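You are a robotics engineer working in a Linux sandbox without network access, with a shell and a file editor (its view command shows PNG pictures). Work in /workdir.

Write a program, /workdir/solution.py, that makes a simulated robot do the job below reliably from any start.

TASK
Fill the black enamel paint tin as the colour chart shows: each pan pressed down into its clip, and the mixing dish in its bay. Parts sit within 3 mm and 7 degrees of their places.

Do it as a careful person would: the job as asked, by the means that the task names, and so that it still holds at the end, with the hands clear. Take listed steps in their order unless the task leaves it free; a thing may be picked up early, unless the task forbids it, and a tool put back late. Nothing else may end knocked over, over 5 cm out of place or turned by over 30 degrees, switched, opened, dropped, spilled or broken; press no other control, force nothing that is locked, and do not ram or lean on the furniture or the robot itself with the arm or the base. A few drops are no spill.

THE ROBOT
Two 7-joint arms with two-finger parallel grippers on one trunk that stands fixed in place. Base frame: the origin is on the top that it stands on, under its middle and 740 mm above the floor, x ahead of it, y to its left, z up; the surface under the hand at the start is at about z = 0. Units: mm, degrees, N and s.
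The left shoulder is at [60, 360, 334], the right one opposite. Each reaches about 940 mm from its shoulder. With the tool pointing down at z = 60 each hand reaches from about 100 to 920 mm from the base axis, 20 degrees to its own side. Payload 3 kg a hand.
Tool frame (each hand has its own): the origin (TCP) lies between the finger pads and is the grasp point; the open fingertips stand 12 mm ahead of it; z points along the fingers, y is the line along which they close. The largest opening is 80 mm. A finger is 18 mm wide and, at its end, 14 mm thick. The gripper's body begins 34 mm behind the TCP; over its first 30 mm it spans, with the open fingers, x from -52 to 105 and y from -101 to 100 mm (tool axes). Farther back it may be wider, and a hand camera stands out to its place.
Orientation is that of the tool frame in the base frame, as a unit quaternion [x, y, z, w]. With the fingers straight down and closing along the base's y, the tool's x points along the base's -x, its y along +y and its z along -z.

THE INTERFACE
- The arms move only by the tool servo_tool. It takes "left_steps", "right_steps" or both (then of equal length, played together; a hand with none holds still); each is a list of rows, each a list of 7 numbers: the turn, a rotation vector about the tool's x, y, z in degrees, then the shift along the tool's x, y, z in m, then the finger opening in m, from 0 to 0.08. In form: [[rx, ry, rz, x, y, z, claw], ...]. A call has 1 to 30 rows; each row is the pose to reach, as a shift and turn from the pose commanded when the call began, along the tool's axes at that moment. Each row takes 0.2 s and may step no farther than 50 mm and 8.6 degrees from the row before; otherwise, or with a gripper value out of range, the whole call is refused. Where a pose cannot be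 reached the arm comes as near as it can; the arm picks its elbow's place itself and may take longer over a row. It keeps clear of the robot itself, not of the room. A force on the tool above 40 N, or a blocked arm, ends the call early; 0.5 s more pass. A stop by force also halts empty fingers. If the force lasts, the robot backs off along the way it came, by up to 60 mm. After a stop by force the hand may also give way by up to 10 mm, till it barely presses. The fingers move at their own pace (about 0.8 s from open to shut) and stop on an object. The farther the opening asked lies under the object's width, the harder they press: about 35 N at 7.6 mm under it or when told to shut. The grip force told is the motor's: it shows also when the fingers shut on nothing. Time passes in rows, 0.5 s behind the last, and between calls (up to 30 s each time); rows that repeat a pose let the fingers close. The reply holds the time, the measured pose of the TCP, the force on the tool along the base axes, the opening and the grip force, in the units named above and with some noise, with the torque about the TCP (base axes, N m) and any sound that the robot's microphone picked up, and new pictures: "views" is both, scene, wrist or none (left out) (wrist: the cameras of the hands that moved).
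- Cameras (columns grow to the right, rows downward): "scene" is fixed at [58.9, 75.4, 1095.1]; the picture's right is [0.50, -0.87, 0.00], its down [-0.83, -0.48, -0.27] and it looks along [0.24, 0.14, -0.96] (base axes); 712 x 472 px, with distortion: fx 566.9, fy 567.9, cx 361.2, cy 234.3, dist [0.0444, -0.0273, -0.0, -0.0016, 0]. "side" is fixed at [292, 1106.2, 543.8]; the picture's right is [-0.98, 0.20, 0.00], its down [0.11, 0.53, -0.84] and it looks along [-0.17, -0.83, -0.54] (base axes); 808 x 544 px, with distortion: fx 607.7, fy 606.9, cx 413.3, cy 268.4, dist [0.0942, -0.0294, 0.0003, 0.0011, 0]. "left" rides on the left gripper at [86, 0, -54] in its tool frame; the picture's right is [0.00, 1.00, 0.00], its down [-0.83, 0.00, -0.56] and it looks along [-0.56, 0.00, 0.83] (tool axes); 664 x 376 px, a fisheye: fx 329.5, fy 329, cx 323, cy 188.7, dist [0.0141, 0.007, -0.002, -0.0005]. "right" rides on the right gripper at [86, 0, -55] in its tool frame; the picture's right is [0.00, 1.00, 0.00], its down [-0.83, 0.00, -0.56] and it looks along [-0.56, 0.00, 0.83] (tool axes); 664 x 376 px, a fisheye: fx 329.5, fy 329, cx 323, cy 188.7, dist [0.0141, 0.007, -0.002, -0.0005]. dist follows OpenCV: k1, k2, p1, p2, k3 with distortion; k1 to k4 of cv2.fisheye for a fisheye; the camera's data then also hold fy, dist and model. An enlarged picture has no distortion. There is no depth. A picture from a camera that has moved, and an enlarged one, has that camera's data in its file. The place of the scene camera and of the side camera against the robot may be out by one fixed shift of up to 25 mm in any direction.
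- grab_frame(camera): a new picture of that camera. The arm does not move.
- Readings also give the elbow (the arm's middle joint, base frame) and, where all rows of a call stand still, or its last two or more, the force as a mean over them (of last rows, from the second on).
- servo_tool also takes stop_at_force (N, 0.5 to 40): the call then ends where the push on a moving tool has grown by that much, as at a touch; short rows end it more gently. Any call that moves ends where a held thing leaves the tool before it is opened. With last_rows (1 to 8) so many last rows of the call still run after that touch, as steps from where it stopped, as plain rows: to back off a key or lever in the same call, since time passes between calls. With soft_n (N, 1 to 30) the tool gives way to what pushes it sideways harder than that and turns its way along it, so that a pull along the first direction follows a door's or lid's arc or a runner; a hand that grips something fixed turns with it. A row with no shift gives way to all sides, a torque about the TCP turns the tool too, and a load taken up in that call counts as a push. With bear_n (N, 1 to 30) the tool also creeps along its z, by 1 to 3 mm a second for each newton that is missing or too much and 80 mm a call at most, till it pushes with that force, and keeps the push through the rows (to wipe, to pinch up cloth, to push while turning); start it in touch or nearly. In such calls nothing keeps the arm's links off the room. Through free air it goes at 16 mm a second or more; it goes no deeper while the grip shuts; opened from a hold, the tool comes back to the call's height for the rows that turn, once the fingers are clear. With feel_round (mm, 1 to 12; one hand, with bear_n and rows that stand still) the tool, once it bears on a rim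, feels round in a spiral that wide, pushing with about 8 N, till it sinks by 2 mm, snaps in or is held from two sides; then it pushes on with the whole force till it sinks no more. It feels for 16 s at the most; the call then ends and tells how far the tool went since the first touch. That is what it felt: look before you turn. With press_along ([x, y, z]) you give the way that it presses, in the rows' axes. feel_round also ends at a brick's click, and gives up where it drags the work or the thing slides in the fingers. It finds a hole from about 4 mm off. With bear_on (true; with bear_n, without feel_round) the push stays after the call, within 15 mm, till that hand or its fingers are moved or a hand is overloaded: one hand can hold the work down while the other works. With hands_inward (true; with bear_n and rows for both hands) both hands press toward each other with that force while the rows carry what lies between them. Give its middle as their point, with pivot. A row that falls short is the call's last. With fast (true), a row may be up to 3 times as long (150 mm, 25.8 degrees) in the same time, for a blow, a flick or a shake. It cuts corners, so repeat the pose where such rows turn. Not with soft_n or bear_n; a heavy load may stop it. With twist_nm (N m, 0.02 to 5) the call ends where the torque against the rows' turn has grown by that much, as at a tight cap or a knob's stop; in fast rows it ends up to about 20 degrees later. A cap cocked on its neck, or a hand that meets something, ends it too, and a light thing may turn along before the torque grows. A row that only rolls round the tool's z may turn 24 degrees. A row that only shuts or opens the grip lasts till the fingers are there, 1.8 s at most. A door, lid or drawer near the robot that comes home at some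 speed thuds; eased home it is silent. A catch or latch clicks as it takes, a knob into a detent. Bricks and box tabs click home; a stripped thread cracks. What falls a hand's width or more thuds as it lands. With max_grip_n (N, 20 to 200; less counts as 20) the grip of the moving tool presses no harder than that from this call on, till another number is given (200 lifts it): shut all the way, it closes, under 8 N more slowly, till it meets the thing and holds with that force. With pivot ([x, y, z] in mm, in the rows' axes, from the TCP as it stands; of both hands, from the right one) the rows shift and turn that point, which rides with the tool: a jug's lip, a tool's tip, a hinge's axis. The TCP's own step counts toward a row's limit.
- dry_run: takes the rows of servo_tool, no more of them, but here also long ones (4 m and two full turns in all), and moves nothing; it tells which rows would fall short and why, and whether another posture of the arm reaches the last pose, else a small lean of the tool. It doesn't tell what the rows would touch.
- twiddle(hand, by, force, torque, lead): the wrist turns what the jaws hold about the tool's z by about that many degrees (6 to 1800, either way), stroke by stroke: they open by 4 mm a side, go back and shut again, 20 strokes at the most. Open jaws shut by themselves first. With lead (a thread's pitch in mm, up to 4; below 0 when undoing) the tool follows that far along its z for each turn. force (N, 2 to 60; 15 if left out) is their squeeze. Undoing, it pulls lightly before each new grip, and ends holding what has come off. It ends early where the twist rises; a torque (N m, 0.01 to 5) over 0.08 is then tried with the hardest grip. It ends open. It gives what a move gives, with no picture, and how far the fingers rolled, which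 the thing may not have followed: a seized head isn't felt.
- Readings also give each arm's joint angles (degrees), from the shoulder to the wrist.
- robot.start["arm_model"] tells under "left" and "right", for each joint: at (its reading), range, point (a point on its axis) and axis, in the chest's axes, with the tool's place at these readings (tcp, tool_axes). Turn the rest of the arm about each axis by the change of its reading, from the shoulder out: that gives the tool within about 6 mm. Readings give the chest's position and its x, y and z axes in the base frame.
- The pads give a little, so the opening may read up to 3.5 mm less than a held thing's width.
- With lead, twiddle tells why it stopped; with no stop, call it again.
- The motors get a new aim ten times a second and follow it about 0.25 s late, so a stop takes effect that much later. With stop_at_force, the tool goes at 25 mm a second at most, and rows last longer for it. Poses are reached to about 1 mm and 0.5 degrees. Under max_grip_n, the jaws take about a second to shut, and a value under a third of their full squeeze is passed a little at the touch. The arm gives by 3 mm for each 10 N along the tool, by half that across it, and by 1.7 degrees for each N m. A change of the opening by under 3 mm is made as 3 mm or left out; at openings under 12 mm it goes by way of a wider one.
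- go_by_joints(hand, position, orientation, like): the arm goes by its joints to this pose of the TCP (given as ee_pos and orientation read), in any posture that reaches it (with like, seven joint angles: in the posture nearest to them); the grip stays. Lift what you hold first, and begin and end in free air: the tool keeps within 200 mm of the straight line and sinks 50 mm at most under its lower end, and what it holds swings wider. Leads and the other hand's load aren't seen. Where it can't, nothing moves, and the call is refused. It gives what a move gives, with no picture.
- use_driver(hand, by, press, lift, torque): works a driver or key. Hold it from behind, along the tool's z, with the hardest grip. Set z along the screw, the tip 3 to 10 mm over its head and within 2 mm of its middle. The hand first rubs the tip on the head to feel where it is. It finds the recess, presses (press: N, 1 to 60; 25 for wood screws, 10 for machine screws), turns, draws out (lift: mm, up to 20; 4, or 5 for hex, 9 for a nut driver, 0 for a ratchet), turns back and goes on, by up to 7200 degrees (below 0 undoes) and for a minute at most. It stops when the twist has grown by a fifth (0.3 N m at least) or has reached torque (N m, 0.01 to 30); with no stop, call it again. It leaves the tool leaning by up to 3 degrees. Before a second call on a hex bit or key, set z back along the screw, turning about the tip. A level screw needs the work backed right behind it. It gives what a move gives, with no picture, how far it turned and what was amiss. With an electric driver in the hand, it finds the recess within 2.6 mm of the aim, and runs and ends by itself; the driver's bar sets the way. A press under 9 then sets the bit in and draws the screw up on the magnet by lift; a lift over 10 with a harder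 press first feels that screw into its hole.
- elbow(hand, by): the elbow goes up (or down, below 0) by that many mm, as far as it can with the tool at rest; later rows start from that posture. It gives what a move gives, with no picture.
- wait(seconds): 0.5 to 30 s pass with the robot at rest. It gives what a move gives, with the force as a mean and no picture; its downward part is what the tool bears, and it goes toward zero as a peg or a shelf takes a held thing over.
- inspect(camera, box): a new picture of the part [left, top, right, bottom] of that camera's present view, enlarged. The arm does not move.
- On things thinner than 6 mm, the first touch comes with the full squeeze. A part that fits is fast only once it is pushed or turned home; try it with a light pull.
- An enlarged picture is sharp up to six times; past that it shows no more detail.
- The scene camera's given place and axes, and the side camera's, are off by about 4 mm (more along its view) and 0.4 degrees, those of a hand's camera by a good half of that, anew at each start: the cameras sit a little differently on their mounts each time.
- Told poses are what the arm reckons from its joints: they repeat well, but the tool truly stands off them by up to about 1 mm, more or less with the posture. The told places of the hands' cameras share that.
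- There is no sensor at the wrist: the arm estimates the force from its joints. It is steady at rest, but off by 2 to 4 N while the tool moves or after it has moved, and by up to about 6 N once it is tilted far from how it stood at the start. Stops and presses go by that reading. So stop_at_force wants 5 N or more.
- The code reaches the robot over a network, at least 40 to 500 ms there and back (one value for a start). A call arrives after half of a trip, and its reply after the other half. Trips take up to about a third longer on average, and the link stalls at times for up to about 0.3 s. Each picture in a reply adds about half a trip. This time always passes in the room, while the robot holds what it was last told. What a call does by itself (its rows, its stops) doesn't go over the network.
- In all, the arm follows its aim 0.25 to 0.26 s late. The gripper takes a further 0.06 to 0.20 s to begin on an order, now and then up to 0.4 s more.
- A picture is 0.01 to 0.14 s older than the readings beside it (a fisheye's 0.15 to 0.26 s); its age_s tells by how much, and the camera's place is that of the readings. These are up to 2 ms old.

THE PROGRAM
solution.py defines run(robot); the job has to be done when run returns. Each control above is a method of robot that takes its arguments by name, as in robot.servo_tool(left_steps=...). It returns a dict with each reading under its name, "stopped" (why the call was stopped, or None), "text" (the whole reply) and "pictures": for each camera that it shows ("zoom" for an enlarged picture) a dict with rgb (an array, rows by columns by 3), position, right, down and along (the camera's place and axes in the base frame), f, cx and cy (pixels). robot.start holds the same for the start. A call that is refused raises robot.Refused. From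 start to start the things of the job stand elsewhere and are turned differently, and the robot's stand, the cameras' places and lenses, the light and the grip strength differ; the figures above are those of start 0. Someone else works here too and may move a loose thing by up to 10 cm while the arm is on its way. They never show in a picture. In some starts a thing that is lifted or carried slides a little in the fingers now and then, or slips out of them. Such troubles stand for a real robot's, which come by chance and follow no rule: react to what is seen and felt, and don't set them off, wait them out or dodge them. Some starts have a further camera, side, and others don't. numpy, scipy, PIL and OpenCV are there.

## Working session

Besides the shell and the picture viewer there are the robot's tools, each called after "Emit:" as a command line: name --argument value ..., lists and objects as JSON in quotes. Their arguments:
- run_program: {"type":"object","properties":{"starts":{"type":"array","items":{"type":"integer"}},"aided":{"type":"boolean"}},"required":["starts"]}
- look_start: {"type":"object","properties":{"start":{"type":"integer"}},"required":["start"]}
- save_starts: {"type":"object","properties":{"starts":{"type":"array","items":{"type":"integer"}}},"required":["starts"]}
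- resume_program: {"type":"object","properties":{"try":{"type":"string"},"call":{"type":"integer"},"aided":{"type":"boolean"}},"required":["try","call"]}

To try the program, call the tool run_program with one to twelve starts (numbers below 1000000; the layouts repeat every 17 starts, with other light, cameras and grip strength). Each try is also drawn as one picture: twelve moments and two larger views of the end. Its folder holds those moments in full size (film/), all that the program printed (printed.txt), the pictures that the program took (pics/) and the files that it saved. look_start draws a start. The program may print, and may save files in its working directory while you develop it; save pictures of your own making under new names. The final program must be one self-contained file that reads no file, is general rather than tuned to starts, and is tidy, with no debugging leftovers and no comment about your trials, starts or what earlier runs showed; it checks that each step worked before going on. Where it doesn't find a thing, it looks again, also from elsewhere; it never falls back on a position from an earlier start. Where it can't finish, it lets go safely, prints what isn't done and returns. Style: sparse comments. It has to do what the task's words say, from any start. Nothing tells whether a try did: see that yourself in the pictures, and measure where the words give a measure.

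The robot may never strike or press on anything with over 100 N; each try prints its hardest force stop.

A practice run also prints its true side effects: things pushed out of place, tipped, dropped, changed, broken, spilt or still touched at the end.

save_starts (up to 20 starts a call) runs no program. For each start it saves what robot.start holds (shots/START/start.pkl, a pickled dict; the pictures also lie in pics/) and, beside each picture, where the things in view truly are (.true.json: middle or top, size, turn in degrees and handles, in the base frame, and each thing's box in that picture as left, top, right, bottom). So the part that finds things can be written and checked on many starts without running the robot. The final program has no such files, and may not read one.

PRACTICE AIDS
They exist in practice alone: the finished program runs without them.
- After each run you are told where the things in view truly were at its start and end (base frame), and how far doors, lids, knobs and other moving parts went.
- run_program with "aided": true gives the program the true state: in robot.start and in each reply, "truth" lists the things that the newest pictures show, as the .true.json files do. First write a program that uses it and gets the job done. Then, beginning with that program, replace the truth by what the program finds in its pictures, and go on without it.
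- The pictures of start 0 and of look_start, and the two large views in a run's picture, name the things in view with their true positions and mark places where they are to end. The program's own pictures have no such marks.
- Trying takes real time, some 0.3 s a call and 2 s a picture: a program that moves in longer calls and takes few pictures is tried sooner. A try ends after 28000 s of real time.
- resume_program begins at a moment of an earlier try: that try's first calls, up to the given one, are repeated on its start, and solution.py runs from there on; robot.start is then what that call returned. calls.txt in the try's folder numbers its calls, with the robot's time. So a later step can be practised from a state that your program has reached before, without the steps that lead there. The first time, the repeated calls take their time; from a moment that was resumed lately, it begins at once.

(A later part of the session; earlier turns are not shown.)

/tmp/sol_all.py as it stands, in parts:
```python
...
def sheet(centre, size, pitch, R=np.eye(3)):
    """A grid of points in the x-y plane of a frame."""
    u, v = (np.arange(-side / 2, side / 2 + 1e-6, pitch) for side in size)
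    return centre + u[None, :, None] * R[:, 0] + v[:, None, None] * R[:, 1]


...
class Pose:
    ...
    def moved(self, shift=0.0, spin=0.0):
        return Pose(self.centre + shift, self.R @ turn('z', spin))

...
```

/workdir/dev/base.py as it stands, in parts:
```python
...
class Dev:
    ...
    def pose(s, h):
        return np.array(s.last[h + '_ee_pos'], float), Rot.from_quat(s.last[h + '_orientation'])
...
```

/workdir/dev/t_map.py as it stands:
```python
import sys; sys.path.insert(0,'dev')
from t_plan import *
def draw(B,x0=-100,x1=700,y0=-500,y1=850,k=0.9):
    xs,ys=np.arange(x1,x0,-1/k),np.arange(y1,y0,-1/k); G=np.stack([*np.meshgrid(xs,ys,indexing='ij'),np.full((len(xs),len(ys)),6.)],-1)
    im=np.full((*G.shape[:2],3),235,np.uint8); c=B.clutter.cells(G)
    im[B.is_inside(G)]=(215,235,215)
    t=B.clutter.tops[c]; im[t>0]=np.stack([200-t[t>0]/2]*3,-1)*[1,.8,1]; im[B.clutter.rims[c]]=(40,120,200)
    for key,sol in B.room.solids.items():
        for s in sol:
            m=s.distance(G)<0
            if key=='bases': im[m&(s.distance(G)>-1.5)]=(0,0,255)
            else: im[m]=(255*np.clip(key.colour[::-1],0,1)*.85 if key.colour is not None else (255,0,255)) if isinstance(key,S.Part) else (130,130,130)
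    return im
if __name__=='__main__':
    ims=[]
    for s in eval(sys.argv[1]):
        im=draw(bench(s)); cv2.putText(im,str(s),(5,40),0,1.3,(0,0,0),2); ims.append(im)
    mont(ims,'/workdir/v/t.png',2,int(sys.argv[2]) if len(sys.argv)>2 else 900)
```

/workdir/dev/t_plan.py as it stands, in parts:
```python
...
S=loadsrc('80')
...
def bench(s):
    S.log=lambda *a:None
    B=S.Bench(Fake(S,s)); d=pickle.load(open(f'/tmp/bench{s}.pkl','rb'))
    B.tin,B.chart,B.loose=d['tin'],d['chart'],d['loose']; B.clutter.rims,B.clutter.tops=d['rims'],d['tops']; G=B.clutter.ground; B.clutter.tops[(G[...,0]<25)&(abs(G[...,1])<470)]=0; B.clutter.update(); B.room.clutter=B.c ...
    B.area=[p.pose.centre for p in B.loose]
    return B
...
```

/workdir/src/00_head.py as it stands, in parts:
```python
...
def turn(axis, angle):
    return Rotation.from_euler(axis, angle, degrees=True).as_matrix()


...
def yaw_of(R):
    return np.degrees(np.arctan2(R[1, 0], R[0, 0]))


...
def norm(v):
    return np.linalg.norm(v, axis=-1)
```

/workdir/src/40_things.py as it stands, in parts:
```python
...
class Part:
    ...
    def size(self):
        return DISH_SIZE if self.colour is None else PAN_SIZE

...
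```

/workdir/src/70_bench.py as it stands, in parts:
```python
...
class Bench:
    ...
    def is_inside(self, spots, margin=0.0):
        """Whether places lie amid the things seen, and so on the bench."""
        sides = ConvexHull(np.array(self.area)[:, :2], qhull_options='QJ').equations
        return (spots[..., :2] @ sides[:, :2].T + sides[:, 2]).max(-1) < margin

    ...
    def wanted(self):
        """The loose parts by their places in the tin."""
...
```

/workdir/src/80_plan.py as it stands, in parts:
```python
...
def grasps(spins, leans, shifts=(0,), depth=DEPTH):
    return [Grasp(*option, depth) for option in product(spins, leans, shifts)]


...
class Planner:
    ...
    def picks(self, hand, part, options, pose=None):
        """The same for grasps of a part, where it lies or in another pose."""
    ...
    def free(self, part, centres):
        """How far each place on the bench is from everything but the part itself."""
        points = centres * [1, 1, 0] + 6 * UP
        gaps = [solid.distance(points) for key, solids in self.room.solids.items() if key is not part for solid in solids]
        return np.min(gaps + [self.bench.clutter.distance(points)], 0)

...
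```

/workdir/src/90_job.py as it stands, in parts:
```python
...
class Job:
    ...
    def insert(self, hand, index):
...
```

```bash
cd /workdir && cat src/60_hand.py src/70_bench.py
```

```text
# ---------------------------------------------------------------- driving a hand

LENS = np.array([86.0, 0.0, -54.0])
PARK = np.array([0, -35, 0, 105, 0, 110, -45.0])


class Trouble(Exception):
    """A step did not work; the job looks again and goes on."""


class Hand:
    def __init__(self, robot, room, name):
        self.robot, self.room, self.name, self.arm = robot, room, name, room.arms[name]
        self.note(robot.start)
        self.aim, self.asked = self.tool, 80.0
        self.part = self.held = self.span = self.skin = None
        self.camera = robot.start['pictures'].get(name) or robot.grab_frame(camera=name)['pictures'][name]
        view = View(self.camera)
        self.mount = self.tool.inverse() @ Pose(view.origin, view.axes)
        self.lens_shift = np.zeros(3)

    def note(self, reply):
        self.tool = Pose(np.array(reply[self.name + '_ee_pos'], float),
                         Rotation.from_quat(reply[self.name + '_orientation']).as_matrix())
        self.width = reply[self.name + '_gripper_width']
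        self.joints = self.room.joints[self.name] = np.array(reply[self.name + '_joint angles'], float)
        log('   ', round(reply['time'], 1), self.name[0], self.tool.centre.round(2), 'w', self.width, 'q', *np.int32(self.joints), 'F', reply[self.name + '_ft_force'], reply['stopped'] or '', reply.get('sound') or '')
        return reply['stopped']

    def rows(self, goal, step):
        change = self.aim.inverse() @ goal
        twist = Rotation.from_matrix(change.R).as_rotvec(degrees=True)
        count = int(np.clip(np.ceil(max(norm(change.centre) / step, norm(twist) / 5)), 1, 27))
        return [np.r_[twist * k / count, change.centre * k / count / 1000, self.asked / 1000].tolist()
                for k in range(1, count + 1)]

    def reaches(self, goal):
        text = self.robot.dry_run(**{self.name + '_steps': self.rows(goal, 15)})['text']
        if 'fall short' in text: log('dry', text[-200:])
        return 'fall short' not in text

    def glide(self, goal, step=10.0, hold=0, **options):
        """A straight move; gives the reason where it was stopped."""
        rows = self.rows(goal, step)
        stopped = self.note(self.robot.servo_tool(**{self.name + '_steps': rows + rows[-1:] * hold}, **options))
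        if stopped:
            way = goal.centre - self.aim.centre
            goal = goal.moved(way * ((self.tool.centre - goal.centre) @ way) / max(way @ way, 1e-6))
        self.aim = self.tool if stopped and 'now the measured' in stopped else goal
        return stopped

    def move(self, goal, step=10.0, **options):
        if stopped := self.glide(goal, step, **options):
            raise Trouble(f'the {self.name} hand was stopped: {stopped}')

    def back_off(self, goal, step=10.0):
        if self.glide(goal, step):
            self.move(goal, step / 2)

    def grip(self, opening):
        if abs(opening - self.asked) > 0.1 or abs(opening - self.width) > 1.5:
            self.asked = opening
            self.glide(self.aim)

    def holds(self):
        return self.width > self.asked + 3

    def load(self):
        """Points on the underside of the held part."""
        if self.part is not None:
            points = self.held(sheet(np.zeros(3), self.part.size[:2], self.part.size[0] / 2).reshape(-1, 3))
            return np.c_[points, np.full(len(points), 2.0)]

    def travel(self, goal):
        """Goes to a posture by a clear way; tells whether it got there."""
        path = self.room.route(self.arm, self.joints, np.array(goal, float), self.width, self.load())
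        if path is None: log('no route', self.name, self.joints.round(), np.round(goal))
        for stop in path or ():
            hops = int(np.abs((stop - self.joints) * [1, 1, 1, 1, 0.7, 0.7, 0.3]).max() / 55) + 1
            if not all(self.hop(q) for q in np.linspace(self.joints, stop, hops + 1)[1:]):
                self.room.refused.append((self.name, goal))
                return False
        return path is not None

    def hop(self, q, splits=2):
        goal = Pose(*(values[0] for values in self.arm.tool(q)))
        try:
            reply = self.robot.go_by_joints(hand=self.name, position=goal.centre.tolist(), like=q.tolist(),
                                            orientation=Rotation.from_matrix(goal.R).as_quat().tolist())
        except self.robot.Refused as refusal:
            log('refused', self.name, q.round(), 'from', self.joints.round(), splits)
            return splits > 0 and self.hop((self.joints + q) / 2, splits - 1) and self.hop(q, splits - 1)
        stopped = self.note(reply)
        self.aim = self.tool if stopped else goal
        if stopped:
            raise Trouble(f'the {self.name} arm was stopped: {stopped}')
        return True

    def park(self):
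        return np.abs(self.joints - PARK).max() < 8 or self.travel(PARK)

    def picture(self, points=None):
        """A picture of the hand's camera, enlarged to the given points if there are any."""
        if points is None:
            picture = self.robot.grab_frame(camera=self.name)['pictures'][self.name]
        else:
            whole, lens = View(self.camera), self.tool @ self.mount
            whole.origin, whole.axes = lens(lens.R.T @ self.tool.R @ self.lens_shift), lens.R
            at = whole.pixels(points).reshape(-1, 2)
            low = np.clip(at.min(0), 0, whole.size - 40)
            box = np.r_[low, np.clip(at.max(0), low + 40, whole.size)]
            picture = self.robot.inspect(camera=self.name, box=[int(side) for side in box])['pictures']['zoom']
        view = View(picture, self.tool.R @ self.lens_shift)
        view.tool = self.tool
        finger = np.array([[x, y + self.width / 2, z] for x in (-5, 0, 5) for z in range(8, -36, -4)
                           for y in np.array([5, 8, 12]) + np.clip(-0.7 * (z + 5), 0, 12)], float)
        finger = self.tool(np.concatenate([finger, finger * [1, -1, 1]]))
        view.hide(np.concatenate([np.c_[finger, np.full(len(finger), 6)], self.room.robot_balls()]))
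        keep(self, view, picture)
        return view

    def calibrate(self, views):
        """Finds where the camera truly sits from the finger pads in its pictures, and corrects them."""
        own = []
        for view in views:
            if view.fisheye is not None:
                own.append(copy(view))
                own[-1].origin, own[-1].axes = view.tool.local(view.origin), view.tool.R.T @ view.axes
                own[-1].hidden = 0 * view.hidden
        pose = Pose(np.zeros(3), np.eye(3))
        for spread, finest in ((6, 1), (2, 0.1)):
            pose, _ = pads(self.width).fit(own, pose, spread * np.eye(3), [], finest=finest)
        self.lens_shift -= pose.centre
        log('lens', self.name, self.lens_shift.round(2))
        for view in views:
            view.origin = view.origin - view.tool.R @ pose.centre

    def face(self, spot, distances=(380, 440, 500), slants=(0, 12, 24, 36), yaws=range(0, 360, 30)):
        """Brings the camera to where it shows a spot; tells whether it got there."""
        options = list(product(distances, slants, yaws))
        distance, slant, _ = np.array(options, float).T
        axes = np.array([pointing_down(yaw, 24 - tilt) for _, tilt, yaw in options])
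        sight = np.array([turn('z', yaw) @ turn('y', -tilt) @ -UP for _, tilt, yaw in options]) * distance[:, None]
        q, index = self.arm.postures(spot - sight - axes @ LENS, axes)
        cost = self.arm.strain(q) + (slant / 3 + distance / 30)[index] + np.abs(q - self.joints).max(1) / 30
        tries = 0
        for k in np.argsort(cost):
            line = spot - sight[index[k]] * np.linspace(0.07, 0.92, 20)[None, :, None]
            if (not self.room.was_refused(self.arm, q[k]) and not self.room.shadowed(self.arm, q[[k]], line)[0]
                    and (np.ravel(self.room.clearance(self.arm, q[[k]], self.width, self.load())) > [10, -15]).all()):
                if self.travel(q[k]):
                    return True
                if (tries := tries + 1) == 4:
                    break
        return False


# ---------------------------------------------------------------- what lies where

SPOTS = {'right': [(490, 60), (490, -170), (400, -400), (230, -400), (290, -170), (90, -170), (100, 40), (80, 190),
                   (290, 60)],
         'left': [(80, 530), (80, 740), (290, 740), (490, 740), (490, 520), (290, 520), (290, 290), (490, 290)]}


class Bench:
    """Keeps track of the tin, the chart and the loose parts."""

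    def __init__(self, robot):
        chest = np.array(robot.start['chest position'])
        self.room = Room({name: Arm(name, robot.start['arm_model'][name], chest) for name in SPOTS})
        self.hands = {name: Hand(robot, self.room, name) for name in SPOTS}
        self.hand = self.hands['right']
        self.clutter = Clutter()
        self.tin = self.chart = None
        self.looks = 0
        self.loose, self.filled, self.wholes, self.area = [], set(), [], []

    def use(self, hand):
        self.hand = hand
        if not self.hands[self.room.mate(hand.arm).name].park():
            raise Trouble('the idle arm could not make way')
        return hand

    def place(self, index):
        return Pose(self.tin(PLACES[index]), self.tin.R)

    def fill(self, index, part):
        self.filled.add(index)
        self.loose.remove(part)
        self.refresh()

    def refresh(self):
        """Tells the planner where the things are now."""
        solids = self.room.solids
        for key in [key for key in solids if isinstance(key, Part)]:
            del solids[key]
        solids.update({part: [part.pose.solid(part.size, margin=0.5)] for part in self.loose})
        if self.tin:
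            for key, v, floor in (('tin', 0, 14.2), ('lid', 125, 3)):
                solids[key] = [self.tin.solid((263, 124, floor), (0, v, 0), rounding=8)]
                for side in (-1, 1):
                    solids[key] += [self.tin.solid((260, 3.5, 21.5), (0, v + 60.5 * side, 0)),
                                    self.tin.solid((3.5, 121, 21.5), (130 * side, v, 0))]
            solids['tin'] += self.seated()
        if self.chart:
            ridge = self.chart[0]([0, 297, 0])
            back = Pose(ridge, turn('z', yaw_of(self.chart[0].R)) @ turn('x', -59.5))
            solids['chart'] = [Solid(self.chart[0]([0, 146, 0]), (420, 302, 3), self.chart[0].R, margin=3),
                               Solid(back([0, 148.5, 0]), (420, 297, 3), back.R, margin=8)]

    def view_spot(self, hand, spot, size=320, **options):
        """A whole and an enlarged picture from above a spot."""
        spot = np.array([*spot[:2], 10.0])
        if not hand.face(spot, **options):
            log('no view', spot)
            return []
        return [hand.picture(), hand.picture(sheet(spot, (size, size), size / 2, turn('z', yaw_of(hand.tool.R))))]

    def read_chart(self, hand, y):
        if hand.face(np.array([560, y, 120.0]), (430,), (40, 50), (-15, 0, 15)):
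            found = find_chart(hand.picture())
            log('chart', found and (found[0].centre.round(), round(found[2], 2)))
            if found and (not self.chart or found[2] > self.chart[2]):
                self.chart = found

    def aside(self, spot, distance):
        """A place near a spot, in another direction each time."""
        self.looks += 1
        return np.r_[spot[:2], 0] + turn('z', 137 * self.looks)[:, 0] * distance

    def survey(self, scatter):
        """Looks over the whole bench with both hands, staying high above what is not yet known."""
        self.room.solids['unseen'] = [Solid((500, 0, 80), (1200, 3000, 160)), Solid((750, 0, 145), (500, 3000, 290))]
        for hand in self.hands.values():
            if hand.aim.centre[2] < 365:
                hand.glide(Pose(np.array([min(hand.aim.centre[0], 440), hand.aim.centre[1], 370]), hand.aim.R), 40)
        views = []
        for name, y in (('right', 30), ('left', 330)):
            hand = self.use(self.hands[name])
            own = [view for spot in SPOTS[name] for view in self.view_spot(hand, self.aside(spot, scatter))]
            hand.calibrate(own)
            views += own
            self.read_chart(hand, y + scatter)
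        for y in (180, 480, -120, 260, 100):
            if not self.chart or self.chart[2] < 0.6:
                self.read_chart(self.use(self.hands['left' if y > 100 else 'right']), y + scatter)
        self.study(views)

    def study(self, views):
        wholes, zooms = views[::2], views[1::2]
        self.wholes += wholes
        self.track_tin(views)
        self.loose = []
        for view in zooms:
            self.clutter.add_rims(view)
            self.take_in(view, view.slide(view.origin + view.axes[:, 2], 10), 420)
        self.area += [part.pose.centre for part in self.loose]
        self.area += list(self.tin(PLACES)) if self.tin else []
        self.map_clutter()

    def track_tin(self, views):
        """Takes the tin's pose from pairs of pictures, if they clearly show it elsewhere than known."""
        score, tin = find_tin(views[::2])
        log('find tin', round(score, 2), tin and tin.centre.round(1))
        if score < 0.35:
            return
        tin, met = TIN.settle(views, Pose(tin.centre * [1, 1, 0], tin.R), 3, 1.5)
        if self.tin:
            old = TIN.settle(views, self.tin, 3, 1.5)[1]
            log('   old', len(old), old.mean().round(2), 'new', len(met), met.mean().round(2))
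            if len(old) < 40 or met.mean() < old.mean() + 0.12:
                return
        log('TIN', tin.centre.round(1), round(yaw_of(tin.R), 1))
        self.tin = tin

    def is_inside(self, spots, margin=0.0):
        """Whether places lie amid the things seen, and so on the bench."""
        sides = ConvexHull(np.array(self.area)[:, :2], qhull_options='QJ').equations
        return (spots[..., :2] @ sides[:, :2].T + sides[:, 2]).max(-1) < margin

    def map_clutter(self):
        self.refresh()
        if self.chart and self.tin:
            solids = self.room.solids
            solids.pop('unseen', None)
            flat = [solid for key in solids.keys() - {'chart'} for solid in solids[key] if max(solid.half) < 200]
            self.clutter.carve(self.wholes, flat, solids['chart'])
            self.clutter.update()
            self.room.clutter = self.clutter

    def take_in(self, view, spot, size, afresh=False):
        """Adds the parts that a picture shows; afresh, it also drops those that it should show and doesn't."""
        found = find_pans(view, spot, size)
        score, dish = find_dish(view, spot, size)
        if score > 0.62:
            found.append(Part(dish, blur=blur_at(view, dish)))
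        for part in filter(self.in_tin, found):
            top = part.size[2] * UP
            part.pose = Pose(view.slide(part.pose(top), 22) - top, part.pose.R)
        found = [part for part in found if not any(self.is_at(part, index, 7) for index in self.filled)]
        for old in self.loose[:]:
            same = [new for new in found if new.size is old.size and norm(new.pose.centre - old.pose.centre) < 14]
            if same and not afresh and old.blur < same[0].blur:
                found.remove(same[0])
            elif same or (afresh and np.abs(old.pose.centre - spot)[:2].max() < size / 2 - 20
                          and view.sees(sheet(old.pose(12 * UP), old.size[:2] + 12, 4, old.pose.R)).all()
                          and not self.measure(view, old, 3)):
                self.loose.remove(old)
        self.loose += found
        self.refresh()

    def seated(self):
        return [self.place(index).solid(DISH_SIZE if index == BAY else PAN_SIZE + [1, 1, 0]) for index in self.filled]

    def measure(self, view, part, shift):
        """Fits a part anew near where it is known to lie; tells whether it is there."""
        others = [other.pose.solid(other.size) for other in self.loose if other is not part]
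        pose, _ = part.shape.settle([view], part.pose, shift, 8, 0, others, 0.8)
        pose, met = part.shape.settle([view], pose, 1.5, 2, 7, others, 0.1)
        levels = (PLATE + 0.5, 10.5, 12.5, 20) if self.in_tin(part) else (0, TRAY)
        level = min(levels, key=lambda level: abs(level - pose.centre[2] - 0.5))
        log('sight', part.pose.centre.round(1), pose.centre.round(2), round(yaw_of(pose.R), 1), len(met), met.mean().round(2))
        if len(met) < 0.55 * len(part.shape.sign) or met.mean() < 0.55:
            return False
        if abs(level - pose.centre[2]) < 2.5 or self.in_tin(part):
            pose = Pose(view.slide(pose(12 * UP), level + 12) - 12 * UP, pose.R)
            pose, _ = part.shape.settle([view], pose, 1, 1, 0, others, 0.1)
        part.pose, part.blur = pose, blur_at(view, pose)
        return True

    def sight(self, hand, part):
        """Measures a part from close by, and its neighbours with it."""
        view = hand.picture(sheet(part.pose(12 * UP), part.size[:2] + 50, 10, part.pose.R))
        if not self.measure(view, part, 7):
            raise Trouble('the part is not where it was')
        for other in self.loose:
            if other is not part and norm(other.pose.centre - part.pose.centre) < 60:
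                self.measure(view, other, 4)
        self.refresh()

    def sight_tin(self, hand, index):
        view = hand.picture(sheet(self.place(index).centre, (100, 130), 10, self.tin.R))
        covers = self.seated() + [(hand.tool @ hand.held).solid(hand.part.size + 2)]
        tin, met = TIN.settle([view], self.tin, 4, 1.5, 0, covers, 0.1)
        log('tin', tin.centre.round(2), round(yaw_of(tin.R), 2), len(met), met.mean().round(2))
        moved = norm(tin(PLACES[index]) - self.tin(PLACES[index])) > 4.8 or norm(tin.R[:, 0] - self.tin.R[:, 0]) > 0.03
        if fits := len(met) > 5 and met.mean() > 0.36:
            self.tin = tin
            self.refresh()
        if moved or not fits:
            raise Trouble('the tin is not where it was')

    def held_skins(self, hand, sags):
        """How the held part looks now, taking it to hang lower by each of the amounts."""
        pose, size = hand.tool @ hand.held, hand.part.size
        view = hand.picture(sheet(pose(6 * UP), size[:2] + 25, 5, pose.R))
        quarter = max(range(4), key=lambda k: pose.moved(spin=90 * k).R[:, 0] @ hand.tool.R[:, 0])
        between = (size[quarter % 2], hand.span - 1.5, size[2])
        return np.array([skin(view, pose.moved(-sag * UP, 90 * quarter), between) for sag in sags])

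    def sight_held(self, hand):
        """Finds how far the part has slid down in the fingers; gives that and how like its old self it looks."""
        sags = np.r_[0, np.arange(-3, 6, 0.25)]
        likeness = self.held_skins(hand, sags) @ hand.skin
        best = likeness.argmax() if likeness.max() > likeness[0] + 0.08 else 0
        log('held', sags[likeness.argmax()], likeness.max().round(2), likeness[0].round(2), 'SLID' * int(abs(sags[best]) > 0.6))
        hand.held = hand.tool.inverse() @ (hand.tool @ hand.held).moved(-sags[best] * UP)
        return sags[best], likeness[best]

    def look_about(self, spot, hand=None):
        """Looks anew at the things round a spot; gives the enlarged picture."""
        first = hand or self.hand
        for hand in sorted(self.hands.values(), key=lambda hand: hand is not first):
            if views := self.view_spot(self.use(hand), self.aside(spot, 20), 300, distances=(300, 360, 420)):
                self.track_tin(views)
                self.take_in(views[1], spot, 300, afresh=True)
                return views[1]
            if hand.part:
                break
        return None

    def lacking(self):
        return len(self.wanted()) + len(self.filled) < len(PLACES)

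    def search(self, near):
        """Looks over the bench, from a place outward, till no part is lacking."""
        spots = [(norm(near[:2] - spot), spot, name) for name in SPOTS for spot in SPOTS[name]]
        for _, spot, name in sorted(spots):
            if self.lacking():
                self.look_about(self.aside(spot, 50), self.hands[name])
        self.map_clutter()

    def check(self):
        """Looks at the filled tin and gives the places where the right part is not seen."""
        faults = set(self.filled)
        for _ in range(3):
            view = faults and self.look_about(self.tin.centre)
            if view:
                faults &= self.faults(view)
        return faults

    def faults(self, view):
        tin = TIN.settle([view], self.tin, 4, 1.5, 0, self.seated())[0]
        seats = {index: Pose(tin(PLACES[index]), tin.R) for index in sorted(self.filled)}
        pans = [index for index in seats if index != BAY and view.sees(seats[index](PAN.middle)).all()]
        faults = set(seats)
        if pans:
            paints = [paint_of(view, PAN.settle([view], seats[index], 1.5, 2)[0]) for index in pans]
            gaps = colour_gaps(paints, self.chart[1][pans])
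            log('check', gaps.diagonal().round(2), (gaps.argmin(1) == np.arange(len(pans))).all())
            faults -= {pans[i] for i, j in zip(*linear_sum_assignment(gaps ** 2)) if i == j and gaps[i, j] < 0.25}
        if BAY in seats:
            dish, met = DISH.settle([view], seats[BAY], 3, 3)
            log('check dish', seats[BAY].local(dish.centre).round(1), len(met), met.mean().round(2))
            if len(met) > 20 and met.mean() > 0.45 and norm(dish.centre - seats[BAY].centre) < 3:
                faults.remove(BAY)
        return faults

    def in_tin(self, part):
        return bool(self.tin) and (np.abs(self.tin.local(part.pose.centre)[:2]) < (131, 62)).all()

    def is_at(self, part, index, slack):
        """Whether this is the part for a place and lies there."""
        place = self.place(index)
        if (part.colour is None) != (index == BAY) or norm(place.local(part.pose.centre)[:2]) > slack:
            return False
        straight = abs(wrap(yaw_of(part.pose.R) - yaw_of(place.R), 180)) < 3 * slack
        return straight and (index == BAY or colour_gaps([part.colour], self.chart[1][[index]])[0, 0] < 0.27)

    def wanted(self):
        """The loose parts by their places in the tin."""
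        pans = [part for part in self.loose if part.colour is not None]
        empty = [index for index in range(BAY) if index not in self.filled]
        parts = {BAY: part for part in self.loose if part.colour is None and BAY not in self.filled}
        if pans and empty:
            gaps = colour_gaps([pan.colour for pan in pans], self.chart[1][empty]).clip(max=0.3) ** 2
            pairs = linear_sum_assignment(gaps + [[0.01 * self.in_tin(pan)] for pan in pans])
            parts.update({empty[j]: pans[i] for i, j in zip(*pairs) if gaps[i, j] < 0.2 ** 2})
        return dict(sorted(parts.items()))
```

```bash
cd /workdir && cat src/35_shape.py src/40_things.py src/45_clutter.py; cat dev/hooks.py dev/t_plan.py dev/build.sh
```

```text
# ---------------------------------------------------------------- finding shapes by their edges

@dataclass(eq=False)
class Pose:
    centre: np.ndarray
    R: np.ndarray

    def __call__(self, points):
        return self.centre + np.asarray(points, float) @ self.R.T

    def local(self, points):
        return (points - self.centre) @ self.R

    def __matmul__(self, other):
        return Pose(self(other.centre), self.R @ other.R)

    def inverse(self):
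        return Pose(self.local(np.zeros(3)), self.R.T)

    def moved(self, shift=0.0, spin=0.0):
        return Pose(self.centre + shift, self.R @ turn('z', spin))

    def solid(self, size, centre=(0, 0, 0), **options):
        """A box that stands on a point of this frame."""
        return Solid(self(np.add(centre, size[2] / 2 * UP)), size, self.R, **options)


def outline(centre, size, sign=0, facing=0, sides='xy', trim=0.0):
    """Edges of a level rectangle. Sign 1 is brighter inside; facing 1 shows only from outside, -1 from inside."""
    edges = []
    for axis, side in product(map('xy'.index, sides), (-1, 1)):
        across, along = side * np.eye(3)[axis], np.eye(3)[1 - axis]
        edges.append((centre + across * size[axis] / 2, along * (size[1 - axis] - 2 * trim), across, sign, facing))
    return edges


class Shape:
    def __init__(self, edges, piece=15.0):
        pieces = [(middle + span * ((k + 0.5) / count - 0.5), span / count, *rest) for middle, span, *rest in edges
                  for count in [int(np.ceil(norm(span) / piece))] for k in range(count)]
        self.middle, self.span, self.across, self.sign, self.facing = map(np.array, zip(*pieces))

    def search(self, view, centre, size, pitch, yaws, least, tolerance=1.0):
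        """Level poses where the picture's edges run like the shape's, with their scores."""
        ground = sheet(centre, (size, size), pitch)
        sharp = max(pitch * view.focal[0] / norm(view.origin - centre) / 2.5, 0.3)
        image = view.sample(ground, cv2.GaussianBlur(view.rgb.astype(np.float32), (0, 0), sharp))
        slope = (cv2.Scharr(image, -1, 1, 0) + 1j * cv2.Scharr(image, -1, 0, 1)) / (32 * view.level)
        tensor = (slope ** 2).mean(2) * view.sees(ground)
        tensor = ndimage.gaussian_filter(tensor / (np.abs(tensor) + 0.025 ** 2), tolerance / pitch)
        side = fft.next_fast_len(len(ground) + int(norm(self.middle[:, :2]).max() / pitch) + 2)
        spectrum = fft.fft2(tensor.astype(np.complex64), (side, side))
        top = self.facing == 0
        points = (self.middle[top] + np.linspace(-0.45, 0.45, 10)[:, None, None] * self.span[top]) @ [1, 1j, 0]
        weight = np.tile((self.across[top] @ [1, 1j, 0]) ** 2 * norm(self.span[top]), (10, 1))
        best, angle = np.zeros(tensor.shape), np.zeros(tensor.shape)
        for yaw in yaws:
            spin = np.exp(1j * np.radians(yaw))
            at = points * spin / pitch
            kernel = np.zeros((side, side), np.complex64)
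            np.add.at(kernel, (np.round(at.imag).astype(int), np.round(at.real).astype(int)), weight * spin ** 2)
            score = fft.ifft2(spectrum * fft.fft2(kernel).conj()).real[:len(best), :len(best)] / np.abs(weight).sum()
            angle[score > best] = yaw
            best = np.maximum(best, score)
        peaks = np.argwhere((best > least) & (best == ndimage.maximum_filter(best, int(12 / pitch) + 1)))
        found = [(best[i, j], Pose(ground[i, j] * [1, 1, 0], turn('z', angle[i, j]))) for i, j in peaks]
        return sorted(found, key=lambda peak: -peak[0])

    def responses(self, view, pose, offsets, covers):
        """How strong each visible piece's edge is at offsets across it."""
        middle, span, across = pose(self.middle), self.span @ pose.R.T, self.across @ pose.R.T
        sight = middle - view.origin
        normal = np.cross(span, sight)
        gain = (normal * across).sum(1)
        seen = view.sees(middle + span / 2) & view.sees(middle - span / 2) & (np.abs(gain) > 0.2 * norm(normal))
        seen &= self.facing * (sight * across).sum(1) <= -0.1 * norm(sight) * np.abs(self.facing)
        for solid, share in product(covers, (-0.4, 0.4)):
            seen &= ~solid.blocks(view.origin, middle + share * span)
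        if not seen.any():
            return None
        grid = (middle[seen, None, None] + np.linspace(-0.47, 0.47, 16)[:, None, None] * span[seen, None, None]
                + offsets[:, None] * across[seen, None, None])
        profile = view.sample(grid.reshape(-1, len(offsets), 3)).reshape(*grid.shape).mean(1)
        step = offsets[1] - offsets[0]
        blur = max(0.8 * np.median(norm(sight[seen])) / view.focal[0], 0.12, 0.6 * step)
        slope = ndimage.gaussian_filter1d(profile, blur / step, 1, order=1) * blur / step / view.level
        sign = self.sign[seen, None]
        strength = np.sqrt((slope ** 2).mean(2)) * (sign * slope.mean(2) <= 0)
        return strength / (strength + 0.04), middle[seen], normal[seen] / gain[seen, None], seen

    def fit(self, views, pose, shifts, turns, covers=(), finest=0.2):
        """Moves the pose within the given shifts (vectors) and turns (rotation vectors) to where the edges are."""
        twists = np.array([[*shift, 0, 0, 0] for shift in shifts] + [[0, 0, 0, *np.radians(t)] for t in turns], float)
        steps = np.array(list(product(np.linspace(-1, 1, 9 if len(twists) < 5 else 5), repeat=len(twists))))
        while True:
            spread = norm(twists[:, :3]).max()
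            offsets = np.linspace(-1, 1, 97) * (2.5 * spread + 1)
            found = [r for view in views if (r := self.responses(view, pose, offsets, covers))]
            if not found:
                return pose, np.zeros(1)
            strength, middle, normal, _ = map(np.concatenate, zip(*found))
            strength = ndimage.maximum_filter1d(strength, 1 + 2 * int(spread / 6 / (offsets[1] - offsets[0])), 1)
            moved = steps @ twists @ np.c_[normal, np.cross(middle - pose.centre, normal)].T
            at = np.clip((moved - offsets[0]) / (offsets[1] - offsets[0]), 0, len(offsets) - 1.001)
            rows, index = np.arange(len(middle)), at.astype(int)
            met = strength[rows, index] * (index + 1 - at) + strength[rows, index + 1] * (at - index)
            best = np.argmax(met.mean(1) - 0.003 * (steps ** 2).sum(1) * min(spread, 1))
            twist = steps[best] @ twists
            pose = Pose(pose.centre + twist[:3], Rotation.from_rotvec(twist[3:]).as_matrix() @ pose.R)
            if spread <= finest:
                return pose, met[best]
            twists = twists * 0.4

    def settle(self, views, pose, shift, yaw, height=0.0, covers=(), finest=0.2):
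        """Fits a level pose; its height may change along the first view's line of sight."""
        sight = views[0].origin - pose.centre
        shifts = [pose.R[:, 0] * shift, pose.R[:, 1] * shift] + [sight * height / sight[2]] * (height > 0)
        return self.fit(views, pose, shifts, [UP * yaw], covers, finest)


# ---------------------------------------------------------------- the things of the job

PAN_SIZE, DISH_SIZE = np.array([19.0, 30.0, 12.0]), np.array([40.0, 100.0, 14.0])
PLATE, TRAY = 8.0, 6.0

# The tin's x runs toward the dish, its y toward the hinge. Places 0 to 7 are the hinge row, 16 is the bay.
PITCH, ROW, BAY = 22.4, 25.05, 16
PLACES = np.array([[-29.57 + PITCH * (k - 3.5), v, PLATE] for v in (ROW, -ROW) for k in range(8)] + [[98.1, 0, 6.3]])
DIVIDERS = np.array([[-29.57 + PITCH * (k - 4), v, 12.1] for v in (ROW, -ROW) for k in range(9)])
GUIDES = [([98.1 + u, v, 11.9], (2.75, 14)) for u in (-22.3, 22.3) for v in (-40, 40)]
RAILS = [([98.1, v, 11.9], (48, 2.75)) for v in (-52.1, 52.1)]
TIN = Shape(outline([0, 0, 20.8], (260, 120.7), 1, trim=9) + outline([-29.57, 0, PLATE], (187.3, 98.9), trim=2)
            + [edge for place in DIVIDERS for edge in outline(place, (1.3, 21), sides='x')]
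            + [edge for place in PLACES[:BAY] for edge in outline(place + 6 * UP, (9, 34.2), sides='y')]
            + [edge for place, size in GUIDES for edge in outline(place, size, 1, sides='x')]
            + [edge for place, size in RAILS for edge in outline(place, size, 1, sides='y')], 22)

PAN_OUTLINE = Shape(outline([0, 0, 12], (18.1, 29.1), trim=1.5), 30)
PAN = Shape(outline([0, 0, 12], (18.8, 29.7), 1, trim=1) + outline([0, 0, 12], (17, 27.9), -1, trim=1), 10)
DISH = Shape(outline([0, 0, 14], (39.8, 99.8), 1, trim=3)
             + [edge for v in (-32, 0, 32) for edge in outline([0, v, 14], (32.4, 29.3), trim=6)], 20)

# The chart is a leaning A3 card; its x runs along its foot, its y up its face.
CHART_LEAN = turn('z', -90) @ turn('x', 59.5)
SWATCHES = np.array([[-175.3 + 41 * k, v, 0] for v in (195.5, 97) for k in range(8)])
CHART = Shape([edge for place in SWATCHES for edge in outline(place, (35.5, 69.5), -1, trim=3)]
              + outline([0, 148.5, 0], (420, 297), 1, trim=10), 70)
CHART_ENDS = Shape(outline([0, 148.5, 0], (420, 297), 1, sides='x', trim=10)
                   + outline([0, 136.5, 0], (400, 209), -1, sides='x', trim=14)
                   + outline([0, 136.5, 0], (396, 209), 1, sides='x', trim=14), 50)
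CHART_ROW = Shape([edge for a in SWATCHES[:8, 0] for edge in outline([0, -a, 0], (16, 35.5), sides='y')])


def patch(view, pose, centre, size, pitch=1.0):
    """The colours seen on a rectangle of a thing."""
    points = sheet(pose(centre), size, pitch, pose.R)
    return view.sample(points)[view.sees(points)].astype(float)


def find_chart(view):
    """The chart's pose, the colours of its sixteen places relative to its paper, and how well it fits."""
    def fitted(pose, shifts):
        for shift in shifts:
            pose, met = CHART.settle([view], pose, shift, shift / 6, shift / 2, finest=1)
        return met.sum() / len(CHART.sign), pose

    def ends(pose):
        return CHART_ENDS.settle([view], pose, 3, 0.5, finest=1)[1].sum() / len(CHART_ENDS.sign)

    row = CHART_LEAN @ [0, SWATCHES[0, 1], 0]
    middle = view.origin * [0, 1, 0] + [600, 0, row[2] + 5]
    found = [fitted(Pose(pose(5 * UP - row * [1, 0, 0]), pose.R @ CHART_LEAN), (20, 6))
             for _, pose in CHART_ROW.search(view, middle, 900, 2.5, range(-45, 46, 2), 0.25, 2.5)[:8]]
    score, pose = max(found, key=lambda fit: fit[0], default=(0, None))
    if score < 0.35:
        return None
    # The swatches repeat, so the card's ends must tell which column is which.
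    columns = [fitted(Pose(pose([41 * k, 0, 0]), pose.R), (8,)) for k in range(-3, 4)]
    score, pose = max(columns, key=lambda fit: ends(fit[1]))
    if score < 0.42 or ends(pose) < 0.3 or not view.sees(pose(SWATCHES)).all():
        return None
    paper = [np.percentile(patch(view, pose, [a, 153, 0], (41, 20), 2), 80, axis=0) for a in SWATCHES[:, 0]]
    paint = [np.median(patch(view, pose, place, (18, 40), 2), 0) for place in SWATCHES]
    return pose, np.array(paint) / paper, score


def find_tin(views, covers=()):
    """The tin's pose and how well it fits, from whole pictures."""
    best = (0, None)
    for view in views:
        below = view.origin * [1, 1, 0] + 14 * UP
        for _, pose in TIN.search(view, below, 620, 2.5, range(0, 360, 3), 0.2, 2.0)[:2]:
            for spin in (0, 180):
                fitted, met = TIN.settle([view], Pose(pose.centre, pose.R @ turn('z', spin)), 8, 3, 3, covers, 1)
                best = max(best, (met.sum() / len(TIN.sign), fitted), key=lambda found: found[0])
    return best


@dataclass(eq=False)
class Part:
    """A pan, or the dish if it has no colour."""
    pose: Pose
    colour: np.ndarray = None
    on_tray: bool = False
    blur: float = 0.0

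    @property
    def size(self):
        return DISH_SIZE if self.colour is None else PAN_SIZE

    @property
    def shape(self):
        return DISH if self.colour is None else PAN

    def span(self, spin):
        """The width between the fingers; along its length the dish is held by its two cross walls."""
        if spin % 90:
            return norm(self.size[:2])
        return self.size[0] if spin % 180 else 34.7 if self.colour is None else self.size[1]


def blur_at(view, pose):
    sight = view.origin - pose.centre
    return norm(sight) ** 3 / sight[2] ** 2


def rings_of(view, pose):
    """The colours along a pan's four sides, from inside its rim to well outside, and the white of the rim."""
    sides = PAN_OUTLINE.middle[:, None] + np.linspace(-0.5, 0.5, 16)[:, None] * PAN_OUTLINE.span[:, None]
    rings = [pose(sides + PAN_OUTLINE.across[:, None] * offset) for offset in (-2.5, -0.3, 0, 0.3, 2.5, 9)]
    rings = np.array([np.median(view.sample(ring), 1) for ring in rings], float)
    white = np.sort(rings[1:4].max(0), 0)[1:].mean(0) + 1
    return rings / white, white


def paint_of(view, pose):
    """A pan's colour relative to its white rim."""
    return np.median(patch(view, pose, 12 * UP, (13, 24)), 0) / rings_of(view, pose)[1]


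def read_pan(view, pose):
    """The pan with its colour, if a pan lies there paint up."""
    inside = patch(view, pose, 12 * UP, (13, 24))
    if len(inside) < 250 or view.sees(pose(PAN.middle)).mean() < 0.85:
        return None
    rings, white = rings_of(view, pose)
    paint, rim, ground = paint_of(view, pose), rings[1:4].max(0).min(1), np.median(rings[5].mean(1))
    even = (inside / white).std(0).mean() < 0.06 and np.abs(rings[0] - paint).mean(1).max() < 0.08
    coloured = (rim - rings[0].min(1)).min() > 0.2
    pale = (rim - rings[4].min(1)).min() > 0.15 and ground < 0.8 and paint.min() > 0.6
    return Part(pose, paint, ground < 0.4, blur_at(view, pose)) if even and (coloured or pale) else None


def find_pans(view, centre, size):
    found = []
    for _, pose in PAN_OUTLINE.search(view, centre * [1, 1, 0] + 15 * UP, size, 0.9, range(0, 180, 6), 0.42)[:40]:
        pose, _ = PAN.settle([view], Pose(pose.centre + 3 * UP, pose.R), 2.5, 6, finest=0.4)
        if seen := read_pan(view, pose):
            pose.centre = view.slide(pose(12 * UP), 12 + TRAY * seen.on_tray) - 12 * UP
            found.append(seen)
    return found


def find_dish(view, centre, size):
    """The best fit of the dish and its score."""
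    best = (0, None)
    for _, pose in DISH.search(view, centre * [1, 1, 0] + 18 * UP, size, 1.5, range(0, 180, 3), 0.35, 1.5)[:4]:
        pose, met = DISH.settle([view], Pose(pose.centre + 4 * UP, pose.R), 3, 3, 5, finest=0.4)
        body = np.concatenate([patch(view, pose, [u, 0, 14], (1, 90)) for u in (-18, 18)])
        if len(met) == len(DISH.sign) and np.median(body) > 0.7 * view.level:
            best = max(best, (np.sort(met)[:-6].mean(), pose), key=lambda found: found[0])
    return best


def colour_gaps(paints, swatches):
    """How unlike each paint is to each swatch of the chart; brightness counts less than hue."""
    gap = np.array(paints)[:, None] - (0.075 + 0.75 * swatches)
    return norm(gap - 0.55 * gap.mean(2, keepdims=True))


def skin(view, pose, size):
    """The slopes of brightness over a block's top and its wall toward +x, as a unit vector."""
    run = np.arange(0.5 - size[2], size[0] - 0.3, 0.2)
    path = np.c_[size[0] / 2 - run.clip(0), 0 * run, size[2] + run.clip(max=0)]
    points = pose(path[:, None] + np.arange(-size[1] / 2, size[1] / 2, 0.2)[:, None] * [0, 1, 0])
    light = cv2.GaussianBlur(np.log(view.sample(points).sum(2) + 30.0), (0, 0), 1.5)
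    slopes = np.tanh(np.array(np.gradient(light)) / 0.02).ravel()
    return slopes / (norm(slopes) + 1e-9)


def pads(opening):
    """The borders of the black finger pads in the tool's frame."""
    edges = [((9, 9.12, 2.5), (0, 0, 11), (0, 1, 0)), ((0, 7.32, -5.3), (14, 0, 0), (0, 1, 0)),
             ((6.5, 4.5, 12.57), (0, 6, 0), (0, 0, 1)), ((-9, 4.5, -4.12), (0, 6, 0), (0, 0, -1))]
    return Shape([(np.add(middle, [0, opening / 2, 0]) * side, np.array(span), across * side, -1, 0)
                  for middle, span, across in edges for side in np.array([[1, 1, 1], [1, -1, 1]])], 6)


def disc(radius):
    return cv2.getStructuringElement(cv2.MORPH_ELLIPSE, (2 * radius + 1,) * 2)


class Clutter:
    """A height map of all else on the bench: the trays' rims, and what the pictures have not shown to be free."""
    CELL, RIM = 2.0, 10.5
    HEIGHTS = np.array([RIM, 44, 56, 68, 80, 92, 104, 128, 164, 200, 248, 296])

    def __init__(self):
        self.ground = sheet(np.array([300, 200, self.RIM - 1]), (1000, 1800), self.CELL)
        self.rims, self.known = np.zeros(self.ground.shape[:2], bool), np.zeros(self.ground.shape[:2], np.uint8)
        self.rim_view, self.tops = np.zeros((2, *self.rims.shape))

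    def cells(self, points):
        at = np.round((points[..., :2] - self.ground[0, 0, :2]) / self.CELL).astype(int)
        return at[..., 1].clip(0, self.rims.shape[0] - 1), at[..., 0].clip(0, self.rims.shape[1] - 1)

    def add_rims(self, view):
        """Rims are narrow strips of wood colour."""
        sight = view.origin - self.ground
        quality = view.sees(self.ground) * (sight[..., 2] / norm(sight)) ** 2 / norm(sight)
        colour = view.sample(self.ground, cv2.GaussianBlur(view.rgb, (0, 0), 1)).astype(np.float32) + 12
        warmth = np.log(colour[..., 0] / colour[..., 2])
        strip = (cv2.morphologyEx(warmth, cv2.MORPH_TOPHAT, disc(3)) > 0.2) & (quality > 0)
        strip &= warmth > np.log(np.median((view.rgb[..., 0] + 12.0) / (view.rgb[..., 2] + 12.0))) + 0.2
        pieces, _ = ndimage.label(strip, np.ones((3, 3)))
        better = quality > 0.9 * self.rim_view
        self.rims[better] = ((np.bincount(pieces.ravel()) > 22)[pieces] & strip)[better]
        self.rim_view = np.maximum(self.rim_view, quality)

    def carve(self, views, flat, tall):
        """Keeps the space that is unseen, or is seen mostly against edges other than known things' and wood's own."""
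        for solid in flat + tall:
            corners = solid.centre + np.array(list(product((-1, 1), repeat=3))) * solid.half @ solid.R.T
            cv2.fillConvexPoly(self.known, cv2.convexHull(np.int32(self.cells(corners)[::-1]).T.copy()), 1)
        known = cv2.dilate(self.known | self.rims, disc(8)) > 0
        voxels = (self.ground[::3, ::3][~known[::3, ::3]] + np.arange(26, 290, 12)[:, None, None] * UP).reshape(-1, 3)
        on_stand = (voxels[:, 0] < 25) & (np.abs(voxels[:, 1]) < 470)
        voxels = voxels[(voxels[:, 2] < np.where(voxels[:, 0] > 500, 290, 130)) & ~on_stand]
        plain, edged, explained, unseen = votes = np.zeros((4, len(voxels)), int)
        for view in views:
            image = cv2.GaussianBlur(view.rgb.astype(np.float32), (0, 0), 1.3)
            slope = np.sqrt((cv2.Scharr(image, -1, 1, 0) ** 2 + cv2.Scharr(image, -1, 0, 1) ** 2).mean(2)) / 32
            slope *= ndimage.minimum_filter(np.log((image[..., 0] + 12) / (image[..., 2] + 12)), 5) < 0.25
            behind = known | ndimage.binary_dilation(
                np.any([solid.blocks(view.origin, self.ground) for solid in tall], 0), iterations=8)
            edge = (view.sample(self.ground, slope) > 0.016 * view.level) & ~behind
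            edge = cv2.morphologyEx(cv2.dilate(np.uint8(edge), disc(2)), cv2.MORPH_CLOSE, disc(5))
            fields, _ = ndimage.label(1 - edge)
            kind = np.where(behind, 2, edge | (np.bincount(fields.ravel()) < 5000)[fields])
            kind[~view.sees(self.ground) | (norm(self.ground - view.origin) > 2 * view.origin[2])] = 3
            kind[[0, -1]] = kind[:, [0, -1]] = 3
            index = np.flatnonzero(voxels[:, 2] < view.origin[2] - 20)
            votes[kind[self.cells(view.slide(voxels[index], self.RIM))], index] += 1
        taken = voxels[(edged > 3 * plain) & (edged >= explained) | (plain + explained == 0)]
        tops, feet = np.zeros((2, *known.shape))
        np.maximum.at(tops, self.cells(taken), taken[:, 2] + 6)
        feet[self.cells(taken[taken[:, 2] < 55])] = 1
        feet = cv2.morphologyEx(cv2.dilate(feet, np.ones((3, 3))), cv2.MORPH_OPEN, disc(3))
        self.tops = cv2.dilate(tops, np.ones((3, 3))) * cv2.dilate(feet, disc(15))

    def update(self):
        layers = [self.rims] + [self.tops > below for below in self.HEIGHTS[:-1]]
        self.gaps = np.stack([cv2.distanceTransform(1 - np.uint8(layer), cv2.DIST_L2, 5) for layer in layers], -1)
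        self.gaps = np.minimum(self.gaps, 500) * self.CELL - self.CELL / 2

    def distance(self, points):
        flat, above = self.gaps[self.cells(points)], points[..., 2:] - self.HEIGHTS
        return (np.hypot(flat.clip(0), above.clip(0)) + np.maximum(flat, above).clip(max=0)).min(-1)


import pickle, time
np.set_printoptions(suppress=True, linewidth=200)
_count = [0]
def log(*a):
    with open('log.txt', 'a') as f: print(*a, file=f)
def keep(hand, view, picture):
    _count[0] += 1
    pic = dict(picture); ok, pic['rgb'] = cv2.imencode('.png', np.ascontiguousarray(pic['rgb'][..., ::-1]))
    held = hand.held and (hand.held.centre, hand.held.R)
    pickle.dump(dict(pic=pic, hand=hand.name, place=hand.tool.centre, axes=hand.tool.R, width=hand.width, joints=dict(hand.room.joints),
                     origin=view.origin, vaxes=view.axes, hidden=np.packbits(view.hidden), held=held), open(f'k{_count[0]:03d}.pkl', 'wb'))
    log('picture', _count[0], hand.name, 'zoom' if view.fisheye is None else 'whole')
import sys,time; sys.path.insert(0,'dev')
from kv import *
from fake import Fake
from multiprocessing import Pool
cv2.setNumThreads(1)
np.set_printoptions(suppress=True,linewidth=200)
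S=loadsrc('80')
ORDER='lemon orange scarlet rose violet cobalt sky teal lime forest ochre sienna maroon grey black white dish'.split()
def bench(s):
    S.log=lambda *a:None
    B=S.Bench(Fake(S,s)); d=pickle.load(open(f'/tmp/bench{s}.pkl','rb'))
    B.tin,B.chart,B.loose=d['tin'],d['chart'],d['loose']; B.clutter.rims,B.clutter.tops=d['rims'],d['tops']; G=B.clutter.ground; B.clutter.tops[(G[...,0]<25)&(abs(G[...,1])<470)]=0; B.clutter.update(); B.room.clutter=B.clutter; B.refresh()
    B.area=[p.pose.centre for p in B.loose]
    return B
def job(s):
    B=bench(s); P=S.Planner(B); t=time.time(); out=[]
    for k,p in B.wanted().items():
        def best(f):
            r=[(x[0].cost,h.name,x[0].choice) for h in B.hands.values() if (x:=f(h))]
            return min(r,key=lambda a:a[0]) if r else None
        def fm(b): return f'{b[1][0]}{b[0]:.0f}/{b[2].spin},{b[2].lean},{b[2].shift}'
        b=best(lambda h:P.direct(h,p,k,S.EASY))
        if b and b[0]<25: continue
        b=best(lambda h:P.direct(h,p,k,S.LEANING,(0,-3,3)))
        if b and b[0]<38: continue
        c=best(lambda h:P.any_picks(h,p))
        txt=f'{ORDER[k]}{p.pose.centre[:2].round()}:{b and fm(b)}'
        if c:
            st=P.staged(B.hands[c[1]],p,k,c[2],25) or P.staged(B.hands[c[1]],p,k,c[2],45); txt+=f' STAGE {fm(c)}'+('' if st else ' NOWHERE')
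        if not c or c[0]>25:
            e=P.slide(list(B.hands.values()),p,100)
            txt+=f' PULL {e and (e[2][:2].round().tolist(),e[0].name,round(e[1][0].cost),e[1][0].choice)}'
        out.append(txt)
    print(s,round(time.time()-t),'; '.join(out),flush=True)
if __name__=='__main__':
  with Pool(2) as P: R=P.map(job,eval(sys.argv[1]) if len(sys.argv)>1 else range(17),1)
#!/bin/bash
# dev build: build.sh [extra main file]
cd /workdir; cat src/*.py dev/hooks.py "$@" > solution.py; python3 -m py_compile solution.py && echo built
```

```bash
cd /workdir && ls /tmp/bench*.pkl | wc -l; cp -n benches/*.pkl /tmp/; cat > /tmp/g.py <<'E'
import sys; sys.path.insert(0,'/workdir/dev')
from t_plan import *
B=bench(12); P=S.Planner(B)
p=B.wanted()[0]
print(p.pose.centre, S.yaw_of(p.pose.R))
for o in B.loose:
    if o is not p and S.norm(o.pose.centre-p.pose.centre)<130: print('nb',o.pose.centre.round(), round(S.yaw_of(o.pose.R)))
print('tin',B.tin.centre,S.yaw_of(B.tin.R))
edge = p.pose(S.sheet(np.zeros(3), p.size[:2], p.size[0] / 4).reshape(-1, 3))
now=P.free(p,edge).min(); print('now',now)
for d in (15,30,50,75,105):
  for yaw in range(0,360,30):
    way=S.turn('z',yaw)[:,0]*d
    gaps = P.free(p, edge + np.linspace(0.1, 1, 10)[:, None, None] * way).min(1)
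    ok=gaps.min() > min(now - 0.5, 3)
    ins=B.is_inside(p.pose.centre+way,25)
    if ok:
        c=[(h.name,round(x[0].cost)) for h in B.hands.values() if (x:=P.picks(h,p,S.grasps(S.ANY_WAY,S.LEANING),p.pose.moved(way)))]
        print(d,yaw,gaps.min().round(1),ins,c)
E
python3 /tmp/g.py; python3 dev/t_map.py "(12,)" 900
```

```text
17
[171.82207596 355.66090666   0.        ] 20.1
nb [226. 457.   6.] 165
tin [273.58028757 262.24506187   0.        ] -82.73700000000002
now 14.286493944092836
15 60 5.2 True []
15 90 12.4 True []
15 120 14.9 True []
15 150 14.1 True []
15 180 11.3 True []
15 210 13.2 True []
15 240 15.2 True []
15 270 14.5 True []
15 300 8.5 True []
30 90 10.5 True []
30 120 15.4 True []
30 240 13.7 True []
30 270 14.7 True []
50 90 9.6 True []
50 120 13.3 True []
50 240 10.5 True []
50 270 14.9 True []
75 90 9.5 True []
75 120 10.7 True []
75 240 10.5 True []
75 270 15.2 True [('right', 37), ('left', 32)]
105 90 10.1 True [('left', 24)]
105 120 8.1 True []
105 240 5.2 True []
105 270 15.6 True [('right', 5), ('left', 24)]
```

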